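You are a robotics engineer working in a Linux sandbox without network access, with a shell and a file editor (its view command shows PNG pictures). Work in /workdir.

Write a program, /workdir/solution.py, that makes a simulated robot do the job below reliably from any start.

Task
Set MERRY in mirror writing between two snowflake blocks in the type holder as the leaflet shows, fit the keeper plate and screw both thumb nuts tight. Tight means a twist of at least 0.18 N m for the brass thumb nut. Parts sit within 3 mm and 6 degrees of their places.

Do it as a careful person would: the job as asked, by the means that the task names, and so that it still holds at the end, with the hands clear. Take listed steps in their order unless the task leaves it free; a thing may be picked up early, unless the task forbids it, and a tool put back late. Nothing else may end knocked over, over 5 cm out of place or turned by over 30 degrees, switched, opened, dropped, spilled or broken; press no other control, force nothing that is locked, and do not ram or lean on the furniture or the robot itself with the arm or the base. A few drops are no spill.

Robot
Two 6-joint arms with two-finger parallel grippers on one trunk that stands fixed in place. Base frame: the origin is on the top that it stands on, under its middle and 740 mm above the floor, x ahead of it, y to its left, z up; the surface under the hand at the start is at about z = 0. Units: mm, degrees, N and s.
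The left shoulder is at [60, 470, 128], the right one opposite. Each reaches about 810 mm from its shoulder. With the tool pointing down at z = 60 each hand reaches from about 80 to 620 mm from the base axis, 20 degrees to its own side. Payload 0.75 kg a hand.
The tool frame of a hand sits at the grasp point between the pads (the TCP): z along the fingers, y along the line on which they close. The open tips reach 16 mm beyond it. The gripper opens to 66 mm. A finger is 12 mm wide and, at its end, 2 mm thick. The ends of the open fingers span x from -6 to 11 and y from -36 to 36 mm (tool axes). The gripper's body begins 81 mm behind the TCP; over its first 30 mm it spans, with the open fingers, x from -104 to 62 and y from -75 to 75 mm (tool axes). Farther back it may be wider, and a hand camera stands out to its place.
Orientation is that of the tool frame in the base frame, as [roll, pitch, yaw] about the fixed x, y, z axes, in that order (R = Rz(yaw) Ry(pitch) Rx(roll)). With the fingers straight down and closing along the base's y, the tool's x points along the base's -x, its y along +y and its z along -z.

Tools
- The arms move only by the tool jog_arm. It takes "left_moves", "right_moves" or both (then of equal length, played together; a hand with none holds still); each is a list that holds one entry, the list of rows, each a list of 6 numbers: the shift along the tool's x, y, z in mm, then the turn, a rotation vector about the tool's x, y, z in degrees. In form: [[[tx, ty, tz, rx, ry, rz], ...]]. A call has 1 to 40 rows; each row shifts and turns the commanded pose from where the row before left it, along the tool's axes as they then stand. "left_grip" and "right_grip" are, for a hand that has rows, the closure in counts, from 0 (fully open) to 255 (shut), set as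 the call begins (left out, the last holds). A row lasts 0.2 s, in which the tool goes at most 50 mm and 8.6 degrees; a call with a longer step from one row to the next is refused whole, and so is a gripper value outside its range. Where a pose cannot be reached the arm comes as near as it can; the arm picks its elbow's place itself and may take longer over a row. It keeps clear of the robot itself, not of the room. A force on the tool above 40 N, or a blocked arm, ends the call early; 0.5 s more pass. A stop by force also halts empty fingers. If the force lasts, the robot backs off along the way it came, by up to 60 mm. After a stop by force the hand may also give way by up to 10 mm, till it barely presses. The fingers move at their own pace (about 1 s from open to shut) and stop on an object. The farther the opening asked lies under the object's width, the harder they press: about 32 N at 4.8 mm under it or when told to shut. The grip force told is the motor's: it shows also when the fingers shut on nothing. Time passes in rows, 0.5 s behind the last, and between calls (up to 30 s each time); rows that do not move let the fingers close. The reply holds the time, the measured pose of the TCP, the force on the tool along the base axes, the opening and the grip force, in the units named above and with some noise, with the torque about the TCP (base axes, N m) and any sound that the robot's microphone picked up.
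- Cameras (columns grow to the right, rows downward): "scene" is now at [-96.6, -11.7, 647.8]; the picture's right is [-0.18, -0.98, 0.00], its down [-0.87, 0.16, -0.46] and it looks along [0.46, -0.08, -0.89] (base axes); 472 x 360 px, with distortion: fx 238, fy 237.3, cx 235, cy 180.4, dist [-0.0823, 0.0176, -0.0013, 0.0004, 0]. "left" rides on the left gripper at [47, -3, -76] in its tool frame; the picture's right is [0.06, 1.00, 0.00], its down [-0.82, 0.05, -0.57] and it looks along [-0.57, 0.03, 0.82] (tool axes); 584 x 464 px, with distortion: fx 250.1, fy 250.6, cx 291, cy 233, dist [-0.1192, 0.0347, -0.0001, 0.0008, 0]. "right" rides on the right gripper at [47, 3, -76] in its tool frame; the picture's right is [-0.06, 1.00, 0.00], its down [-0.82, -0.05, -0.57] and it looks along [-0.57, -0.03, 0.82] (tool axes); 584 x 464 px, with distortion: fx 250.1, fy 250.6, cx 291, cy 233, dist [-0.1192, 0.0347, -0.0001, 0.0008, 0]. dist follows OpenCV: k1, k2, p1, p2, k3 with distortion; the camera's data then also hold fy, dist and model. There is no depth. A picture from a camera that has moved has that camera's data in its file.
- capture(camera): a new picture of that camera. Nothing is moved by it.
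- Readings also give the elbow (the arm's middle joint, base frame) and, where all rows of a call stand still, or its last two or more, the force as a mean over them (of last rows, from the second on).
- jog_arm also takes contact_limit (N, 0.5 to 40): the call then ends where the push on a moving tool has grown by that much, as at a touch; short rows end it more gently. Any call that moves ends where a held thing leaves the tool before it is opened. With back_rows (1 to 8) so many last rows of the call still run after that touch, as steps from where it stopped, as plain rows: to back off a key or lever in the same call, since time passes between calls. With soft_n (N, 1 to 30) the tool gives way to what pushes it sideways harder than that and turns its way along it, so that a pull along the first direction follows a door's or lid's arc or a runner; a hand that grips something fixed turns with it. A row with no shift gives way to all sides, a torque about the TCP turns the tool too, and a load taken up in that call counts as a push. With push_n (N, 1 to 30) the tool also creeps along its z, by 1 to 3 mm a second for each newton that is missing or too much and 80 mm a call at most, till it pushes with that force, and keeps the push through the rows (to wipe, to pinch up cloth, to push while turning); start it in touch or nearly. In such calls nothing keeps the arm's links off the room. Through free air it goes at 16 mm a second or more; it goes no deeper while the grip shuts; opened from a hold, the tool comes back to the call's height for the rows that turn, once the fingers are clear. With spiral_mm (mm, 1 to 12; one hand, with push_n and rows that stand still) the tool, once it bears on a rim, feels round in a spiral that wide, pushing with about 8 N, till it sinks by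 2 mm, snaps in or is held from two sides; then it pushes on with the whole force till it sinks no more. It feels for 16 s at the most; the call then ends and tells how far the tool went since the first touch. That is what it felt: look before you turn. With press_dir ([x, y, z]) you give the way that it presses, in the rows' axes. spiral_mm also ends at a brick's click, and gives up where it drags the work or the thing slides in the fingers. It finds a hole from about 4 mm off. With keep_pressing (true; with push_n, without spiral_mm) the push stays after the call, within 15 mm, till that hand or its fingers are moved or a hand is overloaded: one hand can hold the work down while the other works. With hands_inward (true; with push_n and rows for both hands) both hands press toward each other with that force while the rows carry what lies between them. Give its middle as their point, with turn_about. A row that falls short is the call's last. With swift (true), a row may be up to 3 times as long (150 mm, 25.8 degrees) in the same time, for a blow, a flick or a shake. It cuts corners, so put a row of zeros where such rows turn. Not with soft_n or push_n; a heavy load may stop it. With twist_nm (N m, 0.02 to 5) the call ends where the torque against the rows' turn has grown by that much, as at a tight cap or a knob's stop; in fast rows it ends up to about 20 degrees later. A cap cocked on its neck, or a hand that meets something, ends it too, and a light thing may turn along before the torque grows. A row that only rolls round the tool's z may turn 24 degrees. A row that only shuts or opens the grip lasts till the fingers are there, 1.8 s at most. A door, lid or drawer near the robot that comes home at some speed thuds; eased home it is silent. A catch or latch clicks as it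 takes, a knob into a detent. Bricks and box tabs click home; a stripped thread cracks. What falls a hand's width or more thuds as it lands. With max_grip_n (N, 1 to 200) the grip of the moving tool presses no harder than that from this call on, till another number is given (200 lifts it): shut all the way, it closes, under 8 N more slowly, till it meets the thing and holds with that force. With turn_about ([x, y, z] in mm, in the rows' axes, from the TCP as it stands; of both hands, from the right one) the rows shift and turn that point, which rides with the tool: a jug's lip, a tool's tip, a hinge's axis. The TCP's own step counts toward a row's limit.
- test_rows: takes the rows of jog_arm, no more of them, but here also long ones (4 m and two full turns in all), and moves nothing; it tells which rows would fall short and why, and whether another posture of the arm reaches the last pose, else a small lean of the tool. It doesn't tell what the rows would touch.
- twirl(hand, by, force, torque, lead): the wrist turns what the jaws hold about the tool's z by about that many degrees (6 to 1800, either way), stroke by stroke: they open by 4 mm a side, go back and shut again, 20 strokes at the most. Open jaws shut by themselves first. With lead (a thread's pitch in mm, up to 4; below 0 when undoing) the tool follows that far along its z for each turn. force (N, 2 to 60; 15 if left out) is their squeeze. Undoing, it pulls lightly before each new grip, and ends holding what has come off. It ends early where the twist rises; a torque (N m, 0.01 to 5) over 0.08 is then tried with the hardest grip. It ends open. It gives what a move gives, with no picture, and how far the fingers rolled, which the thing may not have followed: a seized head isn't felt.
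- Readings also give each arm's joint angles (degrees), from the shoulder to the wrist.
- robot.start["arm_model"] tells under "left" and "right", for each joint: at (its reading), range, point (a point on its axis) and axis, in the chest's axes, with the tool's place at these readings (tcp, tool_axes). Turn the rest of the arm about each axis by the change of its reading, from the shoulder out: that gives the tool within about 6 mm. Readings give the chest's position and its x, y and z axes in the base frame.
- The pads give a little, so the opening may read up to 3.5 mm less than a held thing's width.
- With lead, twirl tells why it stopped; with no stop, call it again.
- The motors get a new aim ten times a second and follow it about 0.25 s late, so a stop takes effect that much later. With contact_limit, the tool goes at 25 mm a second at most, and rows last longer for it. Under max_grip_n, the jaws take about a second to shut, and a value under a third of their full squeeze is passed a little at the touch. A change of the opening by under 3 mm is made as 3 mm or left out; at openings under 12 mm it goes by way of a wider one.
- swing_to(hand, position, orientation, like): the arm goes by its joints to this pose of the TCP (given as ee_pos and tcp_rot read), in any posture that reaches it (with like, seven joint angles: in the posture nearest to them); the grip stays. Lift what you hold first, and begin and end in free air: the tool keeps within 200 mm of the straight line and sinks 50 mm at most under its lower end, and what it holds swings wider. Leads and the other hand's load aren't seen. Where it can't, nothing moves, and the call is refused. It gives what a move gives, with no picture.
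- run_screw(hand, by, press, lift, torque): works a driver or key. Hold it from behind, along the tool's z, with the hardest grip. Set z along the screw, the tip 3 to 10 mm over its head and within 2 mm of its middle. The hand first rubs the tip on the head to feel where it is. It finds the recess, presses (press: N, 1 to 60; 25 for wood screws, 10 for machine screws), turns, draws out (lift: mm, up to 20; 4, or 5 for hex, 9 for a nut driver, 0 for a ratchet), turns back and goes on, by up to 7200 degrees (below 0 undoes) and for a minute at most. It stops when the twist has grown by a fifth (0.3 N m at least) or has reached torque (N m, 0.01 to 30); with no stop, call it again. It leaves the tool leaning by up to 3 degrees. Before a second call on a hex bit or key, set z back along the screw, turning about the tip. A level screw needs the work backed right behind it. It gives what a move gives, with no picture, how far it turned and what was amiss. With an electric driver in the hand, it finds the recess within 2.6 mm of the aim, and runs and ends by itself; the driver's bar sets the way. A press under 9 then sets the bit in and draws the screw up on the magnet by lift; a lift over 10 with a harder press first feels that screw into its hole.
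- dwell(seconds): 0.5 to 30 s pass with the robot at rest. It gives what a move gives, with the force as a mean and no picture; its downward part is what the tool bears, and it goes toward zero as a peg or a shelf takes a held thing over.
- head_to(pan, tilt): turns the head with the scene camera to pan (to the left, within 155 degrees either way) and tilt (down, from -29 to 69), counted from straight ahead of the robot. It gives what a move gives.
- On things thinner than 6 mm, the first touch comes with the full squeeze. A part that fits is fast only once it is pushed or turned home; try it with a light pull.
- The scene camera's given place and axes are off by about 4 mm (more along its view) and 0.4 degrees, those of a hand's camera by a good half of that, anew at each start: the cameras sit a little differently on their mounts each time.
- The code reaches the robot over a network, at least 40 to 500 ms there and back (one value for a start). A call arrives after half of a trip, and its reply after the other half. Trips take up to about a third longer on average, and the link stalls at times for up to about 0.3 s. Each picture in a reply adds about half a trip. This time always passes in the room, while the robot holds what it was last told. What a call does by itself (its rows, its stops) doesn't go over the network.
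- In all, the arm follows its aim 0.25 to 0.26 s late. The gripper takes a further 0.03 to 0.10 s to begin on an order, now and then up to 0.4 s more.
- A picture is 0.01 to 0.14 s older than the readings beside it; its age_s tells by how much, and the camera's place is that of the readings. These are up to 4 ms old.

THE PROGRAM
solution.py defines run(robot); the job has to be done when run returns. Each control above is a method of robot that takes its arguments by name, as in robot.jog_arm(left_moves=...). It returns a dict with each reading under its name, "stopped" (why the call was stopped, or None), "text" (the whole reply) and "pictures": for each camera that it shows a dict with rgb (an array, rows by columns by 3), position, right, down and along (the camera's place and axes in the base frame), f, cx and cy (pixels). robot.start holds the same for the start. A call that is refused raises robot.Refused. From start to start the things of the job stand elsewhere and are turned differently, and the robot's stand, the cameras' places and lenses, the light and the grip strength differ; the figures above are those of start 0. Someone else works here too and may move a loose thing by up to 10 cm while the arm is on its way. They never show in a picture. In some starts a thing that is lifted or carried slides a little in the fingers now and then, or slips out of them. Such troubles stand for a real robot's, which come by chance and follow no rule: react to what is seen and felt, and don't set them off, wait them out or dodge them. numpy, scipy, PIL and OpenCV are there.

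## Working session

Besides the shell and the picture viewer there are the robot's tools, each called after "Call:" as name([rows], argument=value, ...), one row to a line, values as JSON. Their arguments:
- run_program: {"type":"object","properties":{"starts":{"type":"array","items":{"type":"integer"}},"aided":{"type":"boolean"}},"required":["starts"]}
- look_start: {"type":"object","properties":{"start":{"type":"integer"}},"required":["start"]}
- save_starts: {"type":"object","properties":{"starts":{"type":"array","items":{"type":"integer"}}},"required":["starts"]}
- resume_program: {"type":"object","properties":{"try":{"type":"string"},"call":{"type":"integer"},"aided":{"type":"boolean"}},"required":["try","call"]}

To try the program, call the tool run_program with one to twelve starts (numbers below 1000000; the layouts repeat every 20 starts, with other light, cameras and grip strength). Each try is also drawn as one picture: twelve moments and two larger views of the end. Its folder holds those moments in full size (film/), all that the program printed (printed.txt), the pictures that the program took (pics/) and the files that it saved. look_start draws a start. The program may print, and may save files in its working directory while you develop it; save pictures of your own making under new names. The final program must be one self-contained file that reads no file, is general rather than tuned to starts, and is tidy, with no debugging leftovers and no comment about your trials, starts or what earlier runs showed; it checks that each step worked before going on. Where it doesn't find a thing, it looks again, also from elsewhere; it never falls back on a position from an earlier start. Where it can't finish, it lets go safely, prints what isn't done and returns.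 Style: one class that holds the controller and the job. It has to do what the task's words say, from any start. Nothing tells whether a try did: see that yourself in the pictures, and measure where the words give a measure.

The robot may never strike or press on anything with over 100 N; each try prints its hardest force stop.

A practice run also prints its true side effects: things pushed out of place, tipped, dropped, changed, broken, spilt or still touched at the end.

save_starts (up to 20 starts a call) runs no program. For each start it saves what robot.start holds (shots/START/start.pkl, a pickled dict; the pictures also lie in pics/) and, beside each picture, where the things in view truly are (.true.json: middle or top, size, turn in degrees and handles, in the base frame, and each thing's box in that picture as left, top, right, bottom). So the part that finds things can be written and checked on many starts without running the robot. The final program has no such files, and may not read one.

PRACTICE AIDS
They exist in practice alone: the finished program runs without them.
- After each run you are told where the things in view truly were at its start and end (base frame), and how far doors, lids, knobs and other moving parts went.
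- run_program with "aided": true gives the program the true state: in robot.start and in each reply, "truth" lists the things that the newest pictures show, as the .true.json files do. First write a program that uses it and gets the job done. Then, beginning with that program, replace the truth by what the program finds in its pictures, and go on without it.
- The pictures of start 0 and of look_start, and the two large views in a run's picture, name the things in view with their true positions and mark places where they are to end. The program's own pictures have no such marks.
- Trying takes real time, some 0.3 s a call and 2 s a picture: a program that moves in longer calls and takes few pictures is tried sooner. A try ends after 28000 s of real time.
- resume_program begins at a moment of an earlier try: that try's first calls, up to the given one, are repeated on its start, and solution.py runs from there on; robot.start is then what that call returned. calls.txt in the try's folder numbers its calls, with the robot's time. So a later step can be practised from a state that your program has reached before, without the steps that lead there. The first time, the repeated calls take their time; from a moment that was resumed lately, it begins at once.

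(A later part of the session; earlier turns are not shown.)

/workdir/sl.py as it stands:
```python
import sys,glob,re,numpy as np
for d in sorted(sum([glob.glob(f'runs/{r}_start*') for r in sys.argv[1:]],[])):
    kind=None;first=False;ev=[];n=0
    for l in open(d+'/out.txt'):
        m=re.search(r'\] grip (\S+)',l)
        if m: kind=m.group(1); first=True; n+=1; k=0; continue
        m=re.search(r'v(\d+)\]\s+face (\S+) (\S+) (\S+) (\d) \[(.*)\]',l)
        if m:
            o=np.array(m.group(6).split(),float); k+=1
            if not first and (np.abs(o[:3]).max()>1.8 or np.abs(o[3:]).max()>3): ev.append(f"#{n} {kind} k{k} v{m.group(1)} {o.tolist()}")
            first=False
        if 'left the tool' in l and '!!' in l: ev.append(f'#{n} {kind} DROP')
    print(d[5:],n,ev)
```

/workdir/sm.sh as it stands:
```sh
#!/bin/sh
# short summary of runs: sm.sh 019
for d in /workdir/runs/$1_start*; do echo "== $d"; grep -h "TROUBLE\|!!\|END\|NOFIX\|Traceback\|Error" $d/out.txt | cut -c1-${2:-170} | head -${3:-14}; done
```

Call:
run_program(starts=[40,41,42,43,44,45,46,47,48,49,50,51], aided=true)

```text
start 40: the program ran to its end; ended at 855 s after 568 calls; force stops 0; side effects: none; picture: runs/026_start40/film.png
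truly, at the start (base frame, mm): snowflake type block middle [283.0, 135.0, 20.0], turned -105.0 degrees; letter m type block middle [164.0, 200.0, 20.0], turned -90.0 degrees; letter e type block middle [350.0, 200.0, 20.0], turned -90.0 degrees; letter r type block middle [181.0, 101.0, 20.0], turned -117.0 degrees; letter r type block middle [350.0, 148.0, 20.0], turned -90.0 degrees; letter y type block middle [226.0, 200.0, 20.0], turned -90.0 degrees; snowflake type block middle [164.0, 148.0, 20.0], turned -90.0 degrees; keeper plate middle [355.0, -100.0, 23.0], turned -90.0 degrees; brass thumb nut middle [280.0, -275.0, 16.0], turned -90.0 degrees; brass thumb nut middle [223.0, -258.0, 16.0], turned -101.0 degrees; letter n type block middle [288.0, 200.0, 20.0], turned -90.0 degrees; letter l type block middle [226.0, 148.0, 20.0], turned -90.0 degrees; iron type holder middle [250.0, -60.0, 26.0], turned -90.0 degrees; type project board middle [250.0, -60.0, 10.0], turned -90.0 degrees; leaflet middle [531.0, -83.0, 133.0], turned -91.0 degrees
truly, at the end (base frame, mm): snowflake type block middle [249.0, -126.0, 25.0], turned -90.0 degrees; letter m type block middle [250.0, -104.0, 25.0], turned -90.0 degrees; letter e type block middle [250.0, -82.0, 25.0], turned -90.0 degrees; letter r type block middle [250.0, -60.0, 25.0], turned -90.0 degrees; letter r type block middle [250.0, -39.0, 25.0], turned -90.0 degrees; letter y type block middle [250.0, -17.0, 25.0], turned -90.0 degrees; snowflake type block middle [250.0, 6.0, 25.0], turned -90.0 degrees; keeper plate middle [251.0, -61.0, 22.0], turned -90.0 degrees; brass thumb nut middle [250.0, 52.0, 32.0], turned -100.0 degrees; brass thumb nut middle [249.0, -172.0, 32.0], turned 166.0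 degrees; letter n type block middle [288.0, 200.0, 20.0], turned -90.0 degrees; tin middle [125.0, -655.0, 12.0], turned -90.0 degrees; letter l type block middle [226.0, 148.0, 20.0], turned -90.0 degrees; snowman middle [30.0, -650.0, 31.0], turned -90.0 degrees; iron type holder middle [250.0, -60.0, 26.0], turned -90.0 degrees; type project board middle [250.0, -60.0, 10.0], turned -90.0 degrees
Trouble: the thumb nut is no longer where it was seen
Done.

start 41: the program ran to its end; ended at 771 s after 494 calls; force stops 0; side effects: none; picture: runs/026_start41/film.png
truly, at the start (base frame, mm): snowflake type block middle [388.0, 198.0, 20.0], turned -90.0 degrees; letter m type block middle [264.0, 250.0, 20.0], turned -90.0 degrees; letter e type block middle [435.0, 257.0, 20.0], turned -13.0 degrees; letter r type block middle [264.0, 146.0, 20.0], turned -90.0 degrees; letter r type block middle [450.0, 198.0, 20.0], turned -90.0 degrees; letter y type block middle [326.0, 250.0, 20.0], turned -90.0 degrees; snowflake type block middle [264.0, 198.0, 20.0], turned -90.0 degrees; keeper plate middle [455.0, -50.0, 23.0], turned -90.0 degrees; brass thumb nut middle [380.0, -225.0, 16.0], turned -90.0 degrees; brass thumb nut middle [310.0, -225.0, 16.0], turned -90.0 degrees; letter n type block middle [388.0, 250.0, 20.0], turned -90.0 degrees; letter l type block middle [326.0, 198.0, 20.0], turned -90.0 degrees; iron type holder middle [350.0, -10.0, 26.0], turned -90.0 degrees; type project board middle [350.0, -10.0, 10.0], turned -90.0 degrees
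truly, at the end (base frame, mm): snowflake type block middle [350.0, -75.0, 25.0], turned -90.0 degrees; letter m type block middle [350.0, -54.0, 25.0], turned -90.0 degrees; letter e type block middle [350.0, -32.0, 25.0], turned -90.0 degrees; letter r type block middle [350.0, -10.0, 25.0], turned -90.0 degrees; letter r type block middle [350.0, 12.0, 25.0], turned -90.0 degrees; letter y type block middle [350.0, 34.0, 25.0], turned -90.0 degrees; snowflake type block middle [350.0, 57.0, 25.0], turned -90.0 degrees; keeper plate middle [351.0, -9.0, 22.0], turned -90.0 degrees; brass thumb nut middle [349.0, -121.0, 32.0], turned -174.0 degrees; brass thumb nut middle [350.0, 103.0, 32.0], turned -125.0 degrees; tin middle [225.0, -605.0, 12.0], turned -90.0 degrees; letter n type block middle [388.0, 251.0, 20.0], turned -90.0 degrees; snowman middle [130.0, -600.0, 31.0], turned -90.0 degrees; letter l type block middle [326.0, 199.0, 20.0], turned -90.0 degrees; cube middle [35.0, -605.0, 18.0], turned -78.0 degrees
Done.

start 42: the program ran to its end; ended at 843 s after 532 calls; force stops 0; side effects: none; picture: runs/026_start42/film.png
truly, at the start (base frame, mm): snowflake type block middle [291.0, 158.0, 20.0], turned -131.0 degrees; letter m type block middle [176.0, 214.0, 20.0], turned 123.0 degrees; letter e type block middle [350.0, 200.0, 20.0], turned -90.0 degrees; letter r type block middle [164.0, 96.0, 20.0], turned -90.0 degrees; letter r type block middle [350.0, 148.0, 20.0], turned -90.0 degrees; letter y type block middle [226.0, 200.0, 20.0], turned -90.0 degrees; snowflake type block middle [178.0, 142.0, 20.0], turned 17.0 degrees; keeper plate middle [355.0, -100.0, 23.0], turned -90.0 degrees; brass thumb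 nut middle [280.0, -275.0, 16.0], turned -90.0 degrees; brass thumb nut middle [210.0, -275.0, 16.0], turned -90.0 degrees; iron type holder middle [250.0, -60.0, 26.0], turned -90.0 degrees; type project board middle [250.0, -60.0, 10.0], turned -90.0 degrees; letter n type block middle [288.0, 200.0, 20.0], turned -90.0 degrees; leaflet middle [519.0, 9.0, 133.0], turned -88.0 degrees; letter l type block middle [226.0, 148.0, 20.0], turned -90.0 degrees
truly, at the end (base frame, mm): snowflake type block middle [250.0, 5.0, 25.0], turned -90.0 degrees; letter m type block middle [250.0, -105.0, 25.0], turned -90.0 degrees; letter e type block middle [250.0, -83.0, 25.0], turned -90.0 degrees; letter r type block middle [250.0, -61.0, 25.0], turned -90.0 degrees; letter r type block middle [250.0, -40.0, 25.0], turned -90.0 degrees; letter y type block middle [250.0, -18.0, 25.0], turned -90.0 degrees; snowflake type block middle [250.0, -127.0, 25.0], turned 90.0 degrees; keeper plate middle [251.0, -60.0, 22.0], turned -90.0 degrees; brass thumb nut middle [249.0, -173.0, 32.0], turned -176.0 degrees; brass thumb nut middle [250.0, 51.0, 32.0], turned -115.0 degrees; letter n type block middle [288.0, 200.0, 20.0], turned -90.0 degrees; tin middle [125.0, -655.0, 12.0], turned -90.0 degrees; letter l type block middle [226.0, 148.0, 20.0], turned -90.0 degrees; snowman middle [30.0, -650.0, 31.0], turned -90.0 degrees; iron type holder middle [250.0, -61.0, 26.0], turned -90.0 degrees; type project board middle [250.0, -60.0, 10.0], turned -90.0 degrees
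Trouble: the fingers have missed the keeper plate
Trouble: the thumb nut is no longer where it was seen
Done.

start 43: the program ran to its end; ended at 783 s after 516 calls; force stops 0; side effects: none; picture: runs/026_start43/film.png
truly, at the start (base frame, mm): snowflake type block middle [288.0, 148.0, 20.0], turned -90.0 degrees; letter m type block middle [164.0, 200.0, 20.0], turned -90.0 degrees; letter e type block middle [350.0, 200.0, 20.0], turned -90.0 degrees; letter r type block middle [164.0, 96.0, 20.0], turned -90.0 degrees; letter r type block middle [350.0, 148.0, 20.0], turned -90.0 degrees; letter y type block middle [215.0, 202.0, 20.0], turned 28.0 degrees; snowflake type block middle [164.0, 148.0, 20.0], turned -90.0 degrees; keeper plate middle [355.0, -100.0, 23.0], turned -90.0 degrees; brass thumb nut middle [280.0, -275.0, 16.0], turned -90.0 degrees; brass thumb nut middle [210.0, -275.0, 16.0], turned -90.0 degrees; leaflet middle [515.0, -108.0, 133.0], turned -89.0 degrees; iron type holder middle [250.0, -60.0, 26.0], turned -90.0 degrees; type project board middle [250.0, -60.0, 10.0], turned -90.0 degrees; letter n type block middle [288.0, 200.0, 20.0], turned -90.0 degrees; letter l type block middle [226.0, 148.0, 20.0], turned -90.0 degrees
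truly, at the end (base frame, mm): snowflake type block middle [249.0, -126.0, 25.0], turned -90.0 degrees; letter m type block middle [249.0, -104.0, 25.0], turned -90.0 degrees; letter e type block middle [249.0, -82.0, 25.0], turned -90.0 degrees; letter r type block middle [249.0, -60.0, 25.0], turned -90.0 degrees; letter r type block middle [249.0, -39.0, 25.0], turned -90.0 degrees; letter y type block middle [249.0, -17.0, 25.0], turned -90.0 degrees; snowflake type block middle [249.0, 7.0, 25.0], turned -90.0 degrees; keeper plate middle [250.0, -58.0, 22.0], turned -90.0 degrees; brass thumb nut middle [249.0, -171.0, 32.0], turned -169.0 degrees; brass thumb nut middle [249.0, 53.0, 32.0], turned -125.0 degrees; letter n type block middle [288.0, 200.0, 20.0], turned -90.0 degrees; tin middle [125.0, -655.0, 12.0], turned -90.0 degrees; letter l type block middle [225.0, 148.0, 20.0], turned -90.0 degrees; leaflet middle [515.0, -108.0, 133.0], turned -89.0 degrees; iron type holder middle [249.0, -59.0, 26.0], turned -90.0 degrees; type project board middle [249.0, -60.0, 10.0], turned -90.0 degrees
Done.

start 44: the program ran to its end; ended at 940 s after 510 calls; force stops 0; side effects: none; picture: runs/026_start44/film.png
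truly, at the start (base frame, mm): snowflake type block middle [288.0, 148.0, 20.0], turned -90.0 degrees; letter m type block middle [164.0, 200.0, 20.0], turned -90.0 degrees; letter e type block middle [350.0, 200.0, 20.0], turned -90.0 degrees; letter r type block middle [164.0, 96.0, 20.0], turned -90.0 degrees; letter r type block middle [350.0, 148.0, 20.0], turned -90.0 degrees; letter y type block middle [226.0, 200.0, 20.0], turned -90.0 degrees; snowflake type block middle [173.0, 161.0, 20.0], turned 108.0 degrees; keeper plate middle [355.0, -100.0, 23.0], turned -90.0 degrees; brass thumb nut middle [280.0, -275.0, 16.0], turned -90.0 degrees; brass thumb nut middle [191.0, -295.0, 16.0], turned -122.0 degrees; leaflet middle [526.0, -132.0, 133.0], turned -89.0 degrees; iron type holder middle [250.0, -60.0, 26.0], turned -90.0 degrees; type project board middle [250.0, -60.0, 10.0], turned -90.0 degrees; letter n type block middle [288.0, 200.0, 20.0], turned -90.0 degrees; letter l type block middle [226.0, 148.0, 20.0], turned -90.0 degrees
truly, at the end (base frame, mm): snowflake type block middle [249.0, -125.0, 25.0], turned -90.0 degrees; letter m type block middle [249.0, -103.0, 25.0], turned -90.0 degrees; letter e type block middle [249.0, -82.0, 25.0], turned -90.0 degrees; letter r type block middle [249.0, -60.0, 25.0], turned -90.0 degrees; letter r type block middle [249.0, -38.0, 25.0], turned -90.0 degrees; letter y type block middle [249.0, -16.0, 25.0], turned -90.0 degrees; snowflake type block middle [249.0, 6.0, 25.0], turned 90.0 degrees; keeper plate middle [250.0, -58.0, 22.0], turned -90.0 degrees; brass thumb nut middle [249.0, -171.0, 32.0], turned -173.0 degrees; brass thumb nut middle [249.0, 53.0, 32.0], turned -135.0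 degrees; letter n type block middle [287.0, 201.0, 20.0], turned -90.0 degrees; tin middle [125.0, -655.0, 12.0], turned -90.0 degrees; letter l type block middle [225.0, 149.0, 20.0], turned -90.0 degrees; snowman middle [30.0, -650.0, 31.0], turned -90.0 degrees; leaflet middle [526.0, -132.0, 133.0], turned -89.0 degrees; iron type holder middle [249.0, -59.0, 26.0], turned -90.0 degrees
Trouble: the snowflake is no longer where it was seen
Done.

start 45: the program ran to its end; ended at 775 s after 513 calls; force stops 0; side effects: none; picture: runs/026_start45/film.png
truly, at the start (base frame, mm): snowflake type block middle [288.0, 148.0, 20.0], turned -90.0 degrees; letter m type block middle [164.0, 200.0, 20.0], turned -90.0 degrees; letter e type block middle [350.0, 200.0, 20.0], turned -90.0 degrees; letter r type block middle [164.0, 96.0, 20.0], turned -90.0 degrees; letter r type block middle [350.0, 148.0, 20.0], turned -90.0 degrees; letter y type block middle [226.0, 200.0, 20.0], turned -90.0 degrees; snowflake type block middle [164.0, 148.0, 20.0], turned -90.0 degrees; keeper plate middle [355.0, -100.0, 23.0], turned -90.0 degrees; brass thumb nut middle [280.0, -275.0, 16.0], turned -90.0 degrees; brass thumb nut middle [210.0, -275.0, 16.0], turned -90.0 degrees; letter n type block middle [288.0, 200.0, 20.0], turned -90.0 degrees; letter l type block middle [226.0, 148.0, 20.0], turned -90.0 degrees; iron type holder middle [250.0, -60.0, 26.0], turned -90.0 degrees; type project board middle [250.0, -60.0, 10.0], turned -90.0 degrees; leaflet middle [524.0, 16.0, 133.0], turned -91.0 degrees
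truly, at the end (base frame, mm): snowflake type block middle [249.0, -126.0, 25.0], turned -90.0 degrees; letter m type block middle [249.0, -104.0, 25.0], turned -90.0 degrees; letter e type block middle [249.0, -82.0, 25.0], turned -90.0 degrees; letter r type block middle [249.0, -61.0, 25.0], turned -90.0 degrees; letter r type block middle [249.0, -39.0, 25.0], turned -90.0 degrees; letter y type block middle [249.0, -17.0, 25.0], turned -90.0 degrees; snowflake type block middle [249.0, 6.0, 25.0], turned -90.0 degrees; keeper plate middle [249.0, -59.0, 22.0], turned -90.0 degrees; brass thumb nut middle [248.0, -172.0, 32.0], turned -167.0 degrees; brass thumb nut middle [249.0, 52.0, 32.0], turned -124.0 degrees; letter n type block middle [287.0, 200.0, 20.0], turned -90.0 degrees; tin middle [125.0, -655.0, 12.0], turned -90.0 degrees; letter l type block middle [225.0, 148.0, 20.0], turned -90.0 degrees; snowman middle [30.0, -650.0, 31.0], turned -90.0 degrees; iron type holder middle [249.0, -60.0, 26.0], turned -90.0 degrees; type project board middle [249.0, -60.0, 10.0], turned -90.0 degrees
Done.

start 46: the program ran to its end; ended at 790 s after 516 calls; force stops 0; side effects: none; picture: runs/026_start46/film.png
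truly, at the start (base frame, mm): snowflake type block middle [288.0, 148.0, 20.0], turned -90.0 degrees; letter m type block middle [164.0, 200.0, 20.0], turned -90.0 degrees; letter e type block middle [350.0, 200.0, 20.0], turned -90.0 degrees; letter r type block middle [164.0, 96.0, 20.0], turned -90.0 degrees; letter r type block middle [350.0, 148.0, 20.0], turned -90.0 degrees; letter y type block middle [226.0, 200.0, 20.0], turned -90.0 degrees; snowflake type block middle [177.0, 156.0, 20.0], turned 115.0 degrees; keeper plate middle [355.0, -100.0, 23.0], turned -90.0 degrees; brass thumb nut middle [280.0, -275.0, 16.0], turned -90.0 degrees; brass thumb nut middle [210.0, -275.0, 16.0], turned -90.0 degrees; leaflet middle [525.0, -76.0, 133.0], turned -88.0 degrees; iron type holder middle [250.0, -60.0, 26.0], turned -90.0 degrees; type project board middle [250.0, -60.0, 10.0], turned -90.0 degrees; letter n type block middle [288.0, 200.0, 20.0], turned -90.0 degrees; letter l type block middle [226.0, 148.0, 20.0], turned -90.0 degrees
truly, at the end (base frame, mm): snowflake type block middle [249.0, -125.0, 25.0], turned -90.0 degrees; letter m type block middle [249.0, -104.0, 25.0], turned -90.0 degrees; letter e type block middle [249.0, -82.0, 25.0], turned -90.0 degrees; letter r type block middle [249.0, -60.0, 25.0], turned -90.0 degrees; letter r type block middle [249.0, -38.0, 25.0], turned -90.0 degrees; letter y type block middle [249.0, -16.0, 25.0], turned -90.0 degrees; snowflake type block middle [249.0, 7.0, 25.0], turned 90.0 degrees; keeper plate middle [249.0, -58.0, 22.0], turned -90.0 degrees; brass thumb nut middle [249.0, -171.0, 32.0], turned -174.0 degrees; brass thumb nut middle [249.0, 53.0, 32.0], turned -105.0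 degrees; letter n type block middle [287.0, 201.0, 20.0], turned -90.0 degrees; tin middle [125.0, -655.0, 12.0], turned -90.0 degrees; letter l type block middle [225.0, 149.0, 20.0], turned -90.0 degrees; snowman middle [30.0, -650.0, 31.0], turned -90.0 degrees; iron type holder middle [249.0, -59.0, 26.0], turned -90.0 degrees; type project board middle [249.0, -59.0, 10.0], turned -90.0 degrees
Done.

start 47: the program ran to its end; ended at 924 s after 506 calls; force stops 0; side effects: none; picture: runs/026_start47/film.png
truly, at the start (base frame, mm): snowflake type block middle [288.0, 148.0, 20.0], turned -90.0 degrees; letter m type block middle [164.0, 200.0, 20.0], turned -90.0 degrees; letter e type block middle [350.0, 200.0, 20.0], turned -90.0 degrees; letter r type block middle [164.0, 96.0, 20.0], turned -90.0 degrees; letter r type block middle [350.0, 148.0, 20.0], turned -90.0 degrees; letter y type block middle [226.0, 200.0, 20.0], turned -90.0 degrees; snowflake type block middle [164.0, 148.0, 20.0], turned -90.0 degrees; keeper plate middle [355.0, -100.0, 23.0], turned -90.0 degrees; brass thumb nut middle [280.0, -275.0, 16.0], turned -90.0 degrees; brass thumb nut middle [210.0, -275.0, 16.0], turned -90.0 degrees; leaflet middle [525.0, -75.0, 133.0], turned -87.0 degrees; iron type holder middle [250.0, -60.0, 26.0], turned -90.0 degrees; type project board middle [250.0, -60.0, 10.0], turned -90.0 degrees; letter n type block middle [288.0, 200.0, 20.0], turned -90.0 degrees; letter l type block middle [226.0, 148.0, 20.0], turned -90.0 degrees
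truly, at the end (base frame, mm): snowflake type block middle [249.0, -126.0, 25.0], turned -90.0 degrees; letter m type block middle [249.0, -104.0, 25.0], turned -90.0 degrees; letter e type block middle [249.0, -82.0, 25.0], turned -90.0 degrees; letter r type block middle [249.0, -60.0, 25.0], turned -90.0 degrees; letter r type block middle [249.0, -38.0, 25.0], turned -90.0 degrees; letter y type block middle [249.0, -17.0, 25.0], turned -90.0 degrees; snowflake type block middle [249.0, 6.0, 25.0], turned -90.0 degrees; keeper plate middle [250.0, -58.0, 22.0], turned -90.0 degrees; brass thumb nut middle [249.0, -171.0, 32.0], turned -170.0 degrees; brass thumb nut middle [249.0, 53.0, 32.0], turned -116.0 degrees; letter n type block middle [287.0, 200.0, 20.0], turned -90.0 degrees; tin middle [125.0, -655.0, 12.0], turned -90.0 degrees; letter l type block middle [225.0, 148.0, 20.0], turned -90.0 degrees; snowman middle [30.0, -650.0, 31.0], turned -90.0 degrees; iron type holder middle [249.0, -59.0, 26.0], turned -90.0 degrees; type project board middle [249.0, -60.0, 10.0], turned -90.0 degrees
Done.

start 48: the program ran to its end; ended at 1134 s after 661 calls; force stops 0; side effects: none; picture: runs/026_start48/film.png
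truly, at the start (base frame, mm): snowflake type block middle [288.0, 148.0, 20.0], turned -90.0 degrees; letter m type block middle [164.0, 200.0, 20.0], turned -90.0 degrees; letter e type block middle [350.0, 200.0, 20.0], turned -90.0 degrees; letter r type block middle [164.0, 96.0, 20.0], turned -90.0 degrees; letter r type block middle [350.0, 148.0, 20.0], turned -90.0 degrees; letter y type block middle [226.0, 200.0, 20.0], turned -90.0 degrees; snowflake type block middle [182.0, 151.0, 20.0], turned -175.0 degrees; keeper plate middle [355.0, -100.0, 23.0], turned -90.0 degrees; brass thumb nut middle [280.0, -275.0, 16.0], turned -90.0 degrees; brass thumb nut middle [210.0, -275.0, 16.0], turned -90.0 degrees; leaflet middle [528.0, -123.0, 133.0], turned -93.0 degrees; iron type holder middle [250.0, -60.0, 26.0], turned -90.0 degrees; type project board middle [250.0, -60.0, 10.0], turned -90.0 degrees; letter n type block middle [288.0, 200.0, 20.0], turned -90.0 degrees; letter l type block middle [226.0, 148.0, 20.0], turned -90.0 degrees
truly, at the end (base frame, mm): snowflake type block middle [249.0, -126.0, 25.0], turned -90.0 degrees; letter m type block middle [249.0, -104.0, 25.0], turned -90.0 degrees; letter e type block middle [249.0, -82.0, 25.0], turned -90.0 degrees; letter r type block middle [249.0, -60.0, 25.0], turned -90.0 degrees; letter r type block middle [250.0, -38.0, 25.0], turned -90.0 degrees; letter y type block middle [250.0, -17.0, 25.0], turned -90.0 degrees; snowflake type block middle [250.0, 5.0, 25.0], turned -90.0 degrees; keeper plate middle [250.0, -59.0, 22.0], turned -90.0 degrees; brass thumb nut middle [249.0, -171.0, 32.0], turned -178.0 degrees; brass thumb nut middle [249.0, 53.0, 32.0], turned 2.0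 degrees; letter n type block middle [288.0, 200.0, 20.0], turned -90.0 degrees; tin middle [125.0, -655.0, 12.0], turned -90.0 degrees; letter l type block middle [226.0, 148.0, 20.0], turned -90.0 degrees; snowman middle [30.0, -650.0, 31.0], turned -90.0 degrees; leaflet middle [528.0, -123.0, 133.0], turned -93.0 degrees; iron type holder middle [249.0, -59.0, 26.0], turned -90.0 degrees
Trouble: the M is no longer where it was seen
Trouble: stopped in row 8 (left hand): the held thing left the tool; the commanded pose is now the measured one
Trouble: stopped in row 4 (left hand): the held thing left the tool; the commanded pose is now the measured one
Done.

start 49: the program ran to its end; ended at 824 s after 517 calls; force stops 0; side effects: none; picture: runs/026_start49/film.png
truly, at the start (base frame, mm): snowflake type block middle [288.0, 148.0, 20.0], turned -90.0 degrees; letter m type block middle [151.0, 189.0, 20.0], turned -62.0 degrees; letter e type block middle [350.0, 200.0, 20.0], turned -90.0 degrees; letter r type block middle [164.0, 96.0, 20.0], turned -90.0 degrees; letter r type block middle [336.0, 157.0, 20.0], turned -67.0 degrees; letter y type block middle [226.0, 200.0, 20.0], turned -90.0 degrees; snowflake type block middle [164.0, 148.0, 20.0], turned -90.0 degrees; keeper plate middle [355.0, -100.0, 23.0], turned -90.0 degrees; brass thumb nut middle [261.0, -255.0, 16.0], turned -100.0 degrees; brass thumb nut middle [210.0, -275.0, 16.0], turned -90.0 degrees; iron type holder middle [250.0, -60.0, 26.0], turned -90.0 degrees; type project board middle [250.0, -60.0, 10.0], turned -90.0 degrees; letter n type block middle [288.0, 200.0, 20.0], turned -90.0 degrees; letter l type block middle [226.0, 148.0,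 20.0], turned -90.0 degrees; leaflet middle [512.0, -114.0, 133.0], turned -91.0 degrees
truly, at the end (base frame, mm): snowflake type block middle [249.0, -126.0, 25.0], turned -90.0 degrees; letter m type block middle [249.0, -104.0, 25.0], turned -90.0 degrees; letter e type block middle [249.0, -82.0, 25.0], turned -90.0 degrees; letter r type block middle [249.0, -60.0, 25.0], turned -90.0 degrees; letter r type block middle [249.0, -38.0, 25.0], turned -90.0 degrees; letter y type block middle [249.0, -17.0, 25.0], turned -90.0 degrees; snowflake type block middle [249.0, 6.0, 25.0], turned -90.0 degrees; keeper plate middle [249.0, -59.0, 22.0], turned -91.0 degrees; brass thumb nut middle [249.0, -172.0, 32.0], turned 164.0 degrees; brass thumb nut middle [249.0, 52.0, 32.0], turned -117.0 degrees; letter n type block middle [288.0, 200.0, 20.0], turned -90.0 degrees; tin middle [125.0, -655.0, 12.0], turned -90.0 degrees; letter l type block middle [226.0, 148.0, 20.0], turned -90.0 degrees; snowman middle [30.0, -650.0, 31.0], turned -90.0 degrees; leaflet middle [512.0, -114.0, 133.0], turned -91.0 degrees; iron type holder middle [249.0, -60.0, 26.0], turned -90.0 degrees
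Trouble: the R is no longer where it was seen
Done.

start 50: the program ran to its end; ended at 883 s after 535 calls; force stops 0; side effects: none; picture: runs/026_start50/film.png
truly, at the start (base frame, mm): snowflake type block middle [288.0, 148.0, 20.0], turned -90.0 degrees; letter m type block middle [164.0, 200.0, 20.0], turned -90.0 degrees; letter e type block middle [342.0, 212.0, 20.0], turned 127.0 degrees; letter r type block middle [164.0, 96.0, 20.0], turned -90.0 degrees; letter r type block middle [350.0, 148.0, 20.0], turned -90.0 degrees; letter y type block middle [226.0, 200.0, 20.0], turned -90.0 degrees; snowflake type block middle [164.0, 148.0, 20.0], turned -90.0 degrees; keeper plate middle [355.0, -100.0, 23.0], turned -90.0 degrees; brass thumb nut middle [280.0, -275.0, 16.0], turned -90.0 degrees; brass thumb nut middle [210.0, -275.0, 16.0], turned -90.0 degrees; letter n type block middle [288.0, 200.0, 20.0], turned -90.0 degrees; iron type holder middle [250.0, -60.0, 26.0], turned -90.0 degrees; type project board middle [250.0, -60.0, 10.0], turned -90.0 degrees; letter l type block middle [226.0, 148.0, 20.0], turned -90.0 degrees; leaflet middle [526.0, -99.0, 133.0], turned -86.0 degrees
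truly, at the end (base frame, mm): snowflake type block middle [249.0, -128.0, 25.0], turned -91.0 degrees; letter m type block middle [249.0, -106.0, 25.0], turned -91.0 degrees; letter e type block middle [249.0, -84.0, 25.0], turned -91.0 degrees; letter r type block middle [249.0, -62.0, 25.0], turned -91.0 degrees; letter r type block middle [249.0, -40.0, 25.0], turned -90.0 degrees; letter y type block middle [249.0, -18.0, 25.0], turned -90.0 degrees; snowflake type block middle [250.0, 5.0, 25.0], turned -90.0 degrees; keeper plate middle [249.0, -61.0, 22.0], turned -91.0 degrees; brass thumb nut middle [248.0, -173.0, 32.0], turned -171.0 degrees; brass thumb nut middle [250.0, 51.0, 32.0], turned -128.0 degrees; letter n type block middle [288.0, 199.0, 20.0], turned -90.0 degrees; tin middle [125.0, -655.0, 12.0], turned -90.0 degrees; letter l type block middle [225.0, 147.0, 20.0], turned -90.0 degrees; snowman middle [30.0, -650.0, 31.0], turned -90.0 degrees; leaflet middle [526.0, -99.0, 133.0], turned -86.0 degrees; iron type holder middle [249.0, -61.0, 26.0], turned -90.0 degrees
Done.

start 51: the program ran to its end; ended at 833 s after 538 calls; force stops 0; side effects: none; picture: runs/026_start51/film.png
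truly, at the start (base frame, mm): snowflake type block middle [338.0, 148.0, 20.0], turned -90.0 degrees; letter m type block middle [214.0, 200.0, 20.0], turned -90.0 degrees; letter e type block middle [410.0, 212.0, 20.0], turned 147.0 degrees; letter r type block middle [214.0, 96.0, 20.0], turned -90.0 degrees; letter r type block middle [400.0, 148.0, 20.0], turned -90.0 degrees; letter y type block middle [276.0, 200.0, 20.0], turned -90.0 degrees; snowflake type block middle [214.0, 148.0, 20.0], turned -90.0 degrees; keeper plate middle [405.0, -100.0, 23.0], turned -90.0 degrees; brass thumb nut middle [330.0, -275.0, 16.0], turned -90.0 degrees; brass thumb nut middle [260.0, -275.0, 16.0], turned -90.0 degrees; iron type holder middle [300.0, -60.0, 26.0], turned -90.0 degrees; letter n type block middle [338.0, 200.0, 20.0], turned -90.0 degrees; letter l type block middle [276.0, 148.0, 20.0], turned -90.0 degrees; type project board middle [300.0, -60.0, 10.0], turned -90.0 degrees; leaflet middle [563.0, -3.0, 133.0], turned -88.0 degrees
truly, at the end (base frame, mm): snowflake type block middle [299.0, -126.0, 25.0], turned -90.0 degrees; letter m type block middle [299.0, -104.0, 25.0], turned -90.0 degrees; letter e type block middle [299.0, -82.0, 25.0], turned -90.0 degrees; letter r type block middle [299.0, -60.0, 25.0], turned -90.0 degrees; letter r type block middle [300.0, -38.0, 25.0], turned -90.0 degrees; letter y type block middle [300.0, -16.0, 25.0], turned -90.0 degrees; snowflake type block middle [300.0, 7.0, 25.0], turned -90.0 degrees; keeper plate middle [300.0, -59.0, 22.0], turned -91.0 degrees; brass thumb nut middle [299.0, -172.0, 32.0], turned -172.0 degrees; brass thumb nut middle [299.0, 52.0, 32.0], turned -120.0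 degrees; tin middle [175.0, -655.0, 12.0], turned -90.0 degrees; letter n type block middle [338.0, 200.0, 20.0], turned -90.0 degrees; letter l type block middle [276.0, 148.0, 20.0], turned -90.0 degrees; iron type holder middle [299.0, -60.0, 26.0], turned -90.0 degrees; type project board middle [300.0, -60.0, 10.0], turned -90.0 degrees
Trouble: stopped in row 4 (right hand): the held thing left the tool; the commanded pose is now the measured one
Done.
```

```bash
cd /workdir && ls && cat build.sh && wc -l src/* && ./sm.sh 026 | head -80
```

```text
__pycache__
an1.py
an2.py
an3.py
an4.py
an5.py
build.sh
c1.py
c2.py
core.py
cov.py
dev.py
dev_nut.py
dev_short.py
ed.py
f1.py
f2.py
f3.py
g1.py
geo.py
h1.py
ins.sh
j1.py
j2.py
kin.py
meas1.py
meas2.py
meas3.py
n1.py
n2.py
n3.py
n4.py
n5.py
n6.py
n7.py
o1.py
off.py
pics
runs
s1.py
s2.py
s3.py
s4.py
s5.py
shots
sl.py
sm.sh
solution.py
src
start0
t1.py
t2.py
tmp
tools.py
tr.py
tv.py
tv1.py
tv2.py
tv3.py
tv4.py
tv5.py
tv6.py
tv7.py
tv8.py
vw.py
x1.py
x2.py
cd /workdir; cat src/a_head.py src/c_init.py src/d_arm.py src/b_vision.py src/e_job.py > core.py
cp core.py solution.py; if [ -n "$1" ]; then cat $1 >> solution.py; fi; python3 -m py_compile solution.py
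  171 src/a_head.py
  471 src/b_vision.py
   46 src/c_init.py
  228 src/d_arm.py
  546 src/e_job.py
 1462 total
== /workdir/runs/026_start40
[417 v108] TROUBLE the thumb nut is no longer where it was seen
[568 v138] END []
== /workdir/runs/026_start41
[494 v111] END []
== /workdir/runs/026_start42
[288 v77] TROUBLE the fingers have missed the keeper plate
[401 v101] TROUBLE the thumb nut is no longer where it was seen
[532 v125] END []
== /workdir/runs/026_start43
[516 v114] END []
== /workdir/runs/026_start44
[28 v3] TROUBLE the snowflake is no longer where it was seen
[510 v113] END []
== /workdir/runs/026_start45
[513 v112] END []
== /workdir/runs/026_start46
[516 v114] END []
== /workdir/runs/026_start47
[506 v109] END []
== /workdir/runs/026_start48
[57 v12] TROUBLE the M is no longer where it was seen
[428 v100] !! jog_arm ['stopped in row 8 (left hand): the held thing left the tool; the commanded pose is now the measured one']
[428 v100] TROUBLE stopped in row 8 (left hand): the held thing left the tool; the commanded pose is now the measured one
[448 v105] !! jog_arm ['stopped in row 4 (left hand): the held thing left the tool; the commanded pose is now the measured one']
[448 v105] TROUBLE stopped in row 4 (left hand): the held thing left the tool; the commanded pose is now the measured one
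[661 v145] END []
== /workdir/runs/026_start49
[151 v34] TROUBLE the R is no longer where it was seen
[517 v116] END []
== /workdir/runs/026_start50
[535 v112] END []
== /workdir/runs/026_start51
[270 v64] !! jog_arm ['stopped in row 4 (right hand): the held thing left the tool; the commanded pose is now the measured one']
[270 v64] TROUBLE stopped in row 4 (right hand): the held thing left the tool; the commanded pose is now the measured one
[538 v117] END []
```

```bash
cd /workdir && python3 sl.py 026 | head -80; cat src/a_head* src/c_init*
```

```text
026_start40 11 ['#9 thumb k10 v86 [-0.5, 0.6, 1.9, -1.5, 2.1, 0.0]', '#10 thumb k2 v114 [0.3, -1.4, -2.6, -0.0, -0.1, 0.0]']
026_start41 11 ['#3 E k2 v25 [0.3, -0.3, -2.6, -0.0, 0.0, 0.4]', '#11 thumb k8 v101 [-0.1, -1.5, 3.2, 3.8, 0.5, 0.2]', '#11 thumb k9 v102 [0.1, 2.1, -3.4, -1.3, -0.7, -0.1]']
026_start42 12 ['#2 M k2 v15 [0.3, -0.4, -3.6, -0.0, 0.0, 0.2]']
026_start43 11 []
026_start44 12 []
026_start45 11 ['#11 thumb k7 v101 [-0.0, -0.8, 2.8, 4.0, 0.4, 0.0]']
026_start46 12 []
026_start47 11 ['#11 thumb k2 v95 [-0.1, 1.6, -2.3, 0.4, -0.4, -0.0]']
026_start48 17 ['#3 M k2 v21 [0.2, -0.0, -2.0, 0.0, 0.0, -0.3]', '#9 keeper k2 v64 [-0.0, 0.1, -5.1, 0.1, -0.0, 0.0]', '#12 thumb DROP', '#13 thumb DROP']
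026_start49 12 []
026_start50 12 []
026_start51 13 ['#2 M k3 v16 [0.2, -0.2, -2.5, -0.0, -0.0, 0.4]', '#9 keeper DROP']
"""Set MERRY in mirror writing in the type holder, fit the keeper plate, tighten both thumb nuts.

Poses are 4 x 4 matrices in mm and degrees. Unless a name says otherwise they are given in the
board frame: its origin lies on the table under the middle of the holder, x points away from the
robot and y runs along the holder. A part's own frame has its origin in the middle of its underside.
The hand cameras fix themselves on the grid that is printed on the board's mat.
"""
from itertools import product
from types import SimpleNamespace

import cv2
import numpy as np
from scipy import ndimage
from scipy.optimize import least_squares
from scipy.spatial.transform import Rotation

# The board and the holder.
MAT_HALF, MAT_Z = np.array([145.0, 310.0]), 8.0
GRID_PITCH, GRID_ORIGIN = 20.0, np.array([4.78, -0.13])
HOLDER_HALF, RIM_Z, FLOOR_Z = np.array([32.0, 135.0]), 19.4, 14.0
STUD_Y, STUD_TOP = 112.0, 44.0

# What is fixed to the board, as middles and half sizes: the holder, its stops and the plate's rests.
FIXTURES = [((0, 0), HOLDER_HALF), ((0, 130), (42, 15)), ((0, -130), (42, 15)),
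            ((105, 55), (20, 6)), ((105, -135), (20, 6))]

# The parts.
BODY_HALF, FOOT_HALF = np.array([11.0, 10.8]), np.array([15.0, 10.8])
FOOT_TOP, FACE_TOP, GLYPH_TOP = 6.0, 21.3, 23.0
PLATE_HALF, WINDOW_HALF = np.array([24.0, 128.0]), np.array([12.0, 78.5])
PLATE_THICK, HOLE_RADIUS, REST_Z = 5.0, 3.75, 20.0
NUT_RADIUS, NUT_FLATS, NUT_BORE, NUT_HEIGHT = 13.7, 13.1, 3.2, 15.0
COLLAR_RADIUS, COLLAR_HEIGHT, NUT_HEAD = 8.0, 5.0, (0, 0, 10.0)

# What a fallen nut may lie on or against, as middles, half sizes and tops: the plate, the blocks and the studs.
SET_LINE = [((0, 0), PLATE_HALF, REST_Z + PLATE_THICK), ((0, 0), WINDOW_HALF, FLOOR_Z + GLYPH_TOP),
            ((0, STUD_Y), (3, 3), STUD_TOP), ((0, -STUD_Y), (3, 3), STUD_TOP)]

# The mirrored letters as strokes through points (right, up) on a block's face.
STROKES = {
    "M": [[(-6.9, -7), (-6.9, 7), (0, -2.8), (6.9, 7), (6.9, -7)]],
    "E": [[(-4.6, 7.3), (4.6, 7.3), (4.6, -7.3), (-4.6, -7.3)], [(4.6, 0), (-3, 0)]],
    "R": [[(4.8, -7.2), (4.8, 7.2), (-2.2, 7.2), (-4.8, 5.2), (-4.8, 2.1), (-2.5, 0), (4.8, 0)],
          [(0, 0), (-5.2, -7.2)]],
    "Y": [[(-5.7, 7.1), (0, -0.4), (5.7, 7.1)], [(0, -0.4), (0, -7.1)]],
    "N": [[(-5.4, 7), (-5.4, -7), (5.4, 7), (5.4, -7)]],
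    "L": [[(4.4, 7.3), (4.4, -7.3), (-4.7, -7.3)]],
}
SNOWFLAKE, PLATE, NUT, FALLEN_NUT = "snowflake", "keeper plate", "thumb nut", "fallen thumb nut"
LINE = [SNOWFLAKE, "M", "E", "R", "R", "Y", SNOWFLAKE]

# A finger in the tool frame: its tip's height and ends, and how it grows per mm behind the tip.
TIP_Z, TIP_X, WIDENS, THICKENS = 16.0, (-1.9, 8.6), 0.17, 0.53
FULL_GAP = 66.0


def frame(position=(0, 0, 0), turn=(0, 0, 0)):
    """The pose with this position and this rotation vector."""
    pose = np.eye(4)
    pose[:3, :3] = cv2.Rodrigues(np.radians(np.asarray(turn, float)))[0]
    pose[:3, 3] = position
    return pose


def upright(x, y, z, yaw=0.0):
    return frame((x, y, z), (0, 0, yaw))


def downward(position, yaw, tilt=0.0):
    """A tool pose with the fingers down, tilted so that the camera swings over the tips."""
    return frame(position, (0, 0, yaw)) @ frame(turn=(0, 180 + tilt, 0))


def nudged(pose, shift=(0, 0, 0), turn=(0, 0, 0)):
    """The pose shifted, and turned about its own origin, along the axes it is given in."""
    moved = frame(pose[:3, 3] + shift, turn)
    moved[:3, :3] = moved[:3, :3] @ pose[:3, :3]
    return moved


def offset(pose, goal):
    """The shift and turn that nudge a pose onto a goal, as six numbers."""
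    turn = Rotation.from_matrix(goal[:3, :3] @ pose[:3, :3].T).as_rotvec(degrees=True)
    return np.r_[goal[:3, 3] - pose[:3, 3], turn]


def placed(pose, points):
    return np.asarray(points, float) @ pose[:3, :3].T + pose[:3, 3]


def apart(one, other):
    """The level distance between two poses."""
    return np.linalg.norm(one[:2, 3] - other[:2, 3])


def yaw_of(pose):
    return np.degrees(np.arctan2(pose[1, 0] - pose[0, 1], pose[0, 0] + pose[1, 1]))


def lean_of(pose):
    return np.degrees(np.arccos(np.clip(pose[2, 2], -1, 1)))


def wrapped(value, period=360.0):
    return (value + period / 2) % period - period / 2


def outside(points, half):
    """How far points lie outside a centred rectangle; below zero inside."""
    return np.maximum(np.abs(points[..., 0]) - half[0], np.abs(points[..., 1]) - half[1])


def outline(polygons, z):
    """Points every few millimetres along closed polygons at height z, with their tangents."""
    points, tangents = [], []
    for corners in polygons:
        for start, end in zip(corners, np.roll(corners, -1, axis=0)):
            length = np.linalg.norm(end - start)
            shares = np.linspace(0, 1, int(length / 3.5) + 3)[1:-1, None]
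            points.append(start + shares * (end - start))
            tangents.append(np.tile((end - start) / length, (len(shares), 1)))
    points, tangents = np.vstack(points), np.vstack(tangents)
    return np.c_[points, np.full(len(points), z)], np.c_[tangents, np.zeros(len(points))]


def rectangle(half):
    return np.array([(1, 1), (-1, 1), (-1, -1), (1, -1)]) * half


def polygon(radius, sides):
    angles = np.arange(sides) * 2 * np.pi / sides
    return radius * np.c_[np.cos(angles), np.sin(angles)]


def nut_bottom(pose):
    """The height of a nut's lowest point, however it leans."""
    rims = (COLLAR_RADIUS, 0), (NUT_FLATS, COLLAR_HEIGHT), (NUT_FLATS, NUT_HEIGHT)
    return pose[2, 3] + min(z * pose[2, 2] - radius * np.hypot(*pose[:2, 2]) for radius, z in rims)


def nut_pose(head, heading, lean):
    """The pose of a nut with the middle of its head at a point, leaning toward a heading."""
    return upright(*head, heading) @ frame(turn=(0, lean, 0)) @ frame(np.negative(NUT_HEAD))


def plane(low, high, step):
    """A grid of (x, y) points, x along the rows."""
    axes = [np.arange(a, b + c / 2, c) for a, b, c in zip(low, high, np.broadcast_to(step, 2))]
    return np.stack(np.meshgrid(*axes, indexing="ij"), axis=-1)


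def settle(pose, misfit, spread, scale, anchor=None, rounds=6):
    """Robust least squares on a pose, held to its anchor by the spread of each of its six freedoms."""
    anchor = pose if anchor is None else anchor
    spread = np.asarray(spread, float)
    free = np.flatnonzero(spread)
    for _ in range(rounds):
        now = misfit(pose)
        slopes = np.array([(misfit(pose @ frame(step[:3], step[3:])) - now) / 0.05
                           for step in 0.05 * np.eye(6)[free]])
        weights = 1 / (scale ** 2 + now ** 2)
        pull = offset(np.eye(4), np.linalg.inv(pose) @ anchor)[free]
        hold = 1 / spread[free] ** 2
        step = np.zeros(6)
        step[free] = np.linalg.solve((slopes * weights) @ slopes.T + np.diag(hold),
                                     hold * pull - slopes @ (weights * now))
        pose = pose @ frame(step[:3], step[3:])
        if np.abs(step).max() < 0.01:
            break
    return pose


# Friction: how far a joint's command leads it while it slides, and the share of that lost to sagging.
SLACK = np.array([0.1, 0.2, 0.45, 0.12, 0.24, 0.15])
SLACK_PER_MM, SAG, STICK = np.array([0, 0.0019, 0, 0, 0, 0]), np.array([0, 0.75, 0, 0, 0, 0]), 0.92

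# How far the board's first place, the joints' readings and the arm's bending may be off.
BOARD_DOUBT, JOINT_DOUBT, FLEX = (6, 6, 2, 0.6), 2.0, np.array([1, 1, 1, 0.3, 0.3, 0.3])

# What the hand keeps clear of: the leaflet that leans behind the board, and the robot's trunk.
TRAVEL_Z, LEAFLET_X, LEAFLET_LEAN, TRUNK_RADIUS = 80.0, 168.0, 0.36, 70.0
HAND = np.array([(x, y, z) for x in np.linspace(-104, 62, 5) for y in np.linspace(-75, 75, 5) for z in (-111, -81)]
                + [(*point, -200) for point in polygon(55, 8)])

# Where the blocks go along the holder, and how a block leans while its foot enters.
SLOTS = (-66.3, -44.5, -22.8, -1.1, 20.6, 42.3, 65.2)
ENTRY_LEAN = 6.0

# The least and the greatest gap of the fingers when they hold a part, and how far they open for it.
GAPS = {**dict.fromkeys([*STROKES, SNOWFLAKE], (17.5, 24.0)), PLATE: (43.5, 50), NUT: (22.5, 29), FALLEN_NUT: (8, 32)}
OPENINGS = {**dict.fromkeys([*STROKES, SNOWFLAKE], 36.0), PLATE: 66.0, NUT: 42.0, FALLEN_NUT: 42.0}

# How far the hand can tilt either way with its fingertips on the mat.
TILTS = 35.0, -43.0

# Screwing: the tool's height, the last joint's angle where a stroke begins, the stroke, the last twist in N m.
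SCREW_Z, STROKE_START, STROKE, TIGHT = 46.0, -160.0, 270.0, 0.32


class TypeSetter:
    """The controller of both arms and their cameras, and the job that they do."""

    def __init__(self, robot):
        self.robot = robot
        self.loose, self.count = [], 0
        self.board = np.eye(4)
        self.left, self.right = self.new_arm("left", slice(4, 10)), self.new_arm("right", slice(10, 16))
        self.arms = self.left, self.right
        self.errors, self.doubt = np.zeros(16), np.diag(np.r_[BOARD_DOUBT, np.full(12, JOINT_DOUBT)] ** 2)
        self.fields = {kind: self.glyph_field(kind) for kind in [*STROKES, SNOWFLAKE]}
        bore, hole = polygon(NUT_BORE, 16)[::-1], polygon(HOLE_RADIUS, 16)[::-1]
        self.edges = {NUT: outline([polygon(NUT_RADIUS, 48), bore], NUT_HEIGHT),
                      PLATE: outline([rectangle(PLATE_HALF), rectangle(WINDOW_HALF)[::-1],
                                      hole + (0, STUD_Y), hole - (0, STUD_Y)], PLATE_THICK)}
        rim, mouth = outline([polygon(NUT_RADIUS, 48)], NUT_HEIGHT - COLLAR_HEIGHT), outline([bore], NUT_HEIGHT)
        self.head_down = np.concatenate([rim, mouth], axis=1)
```

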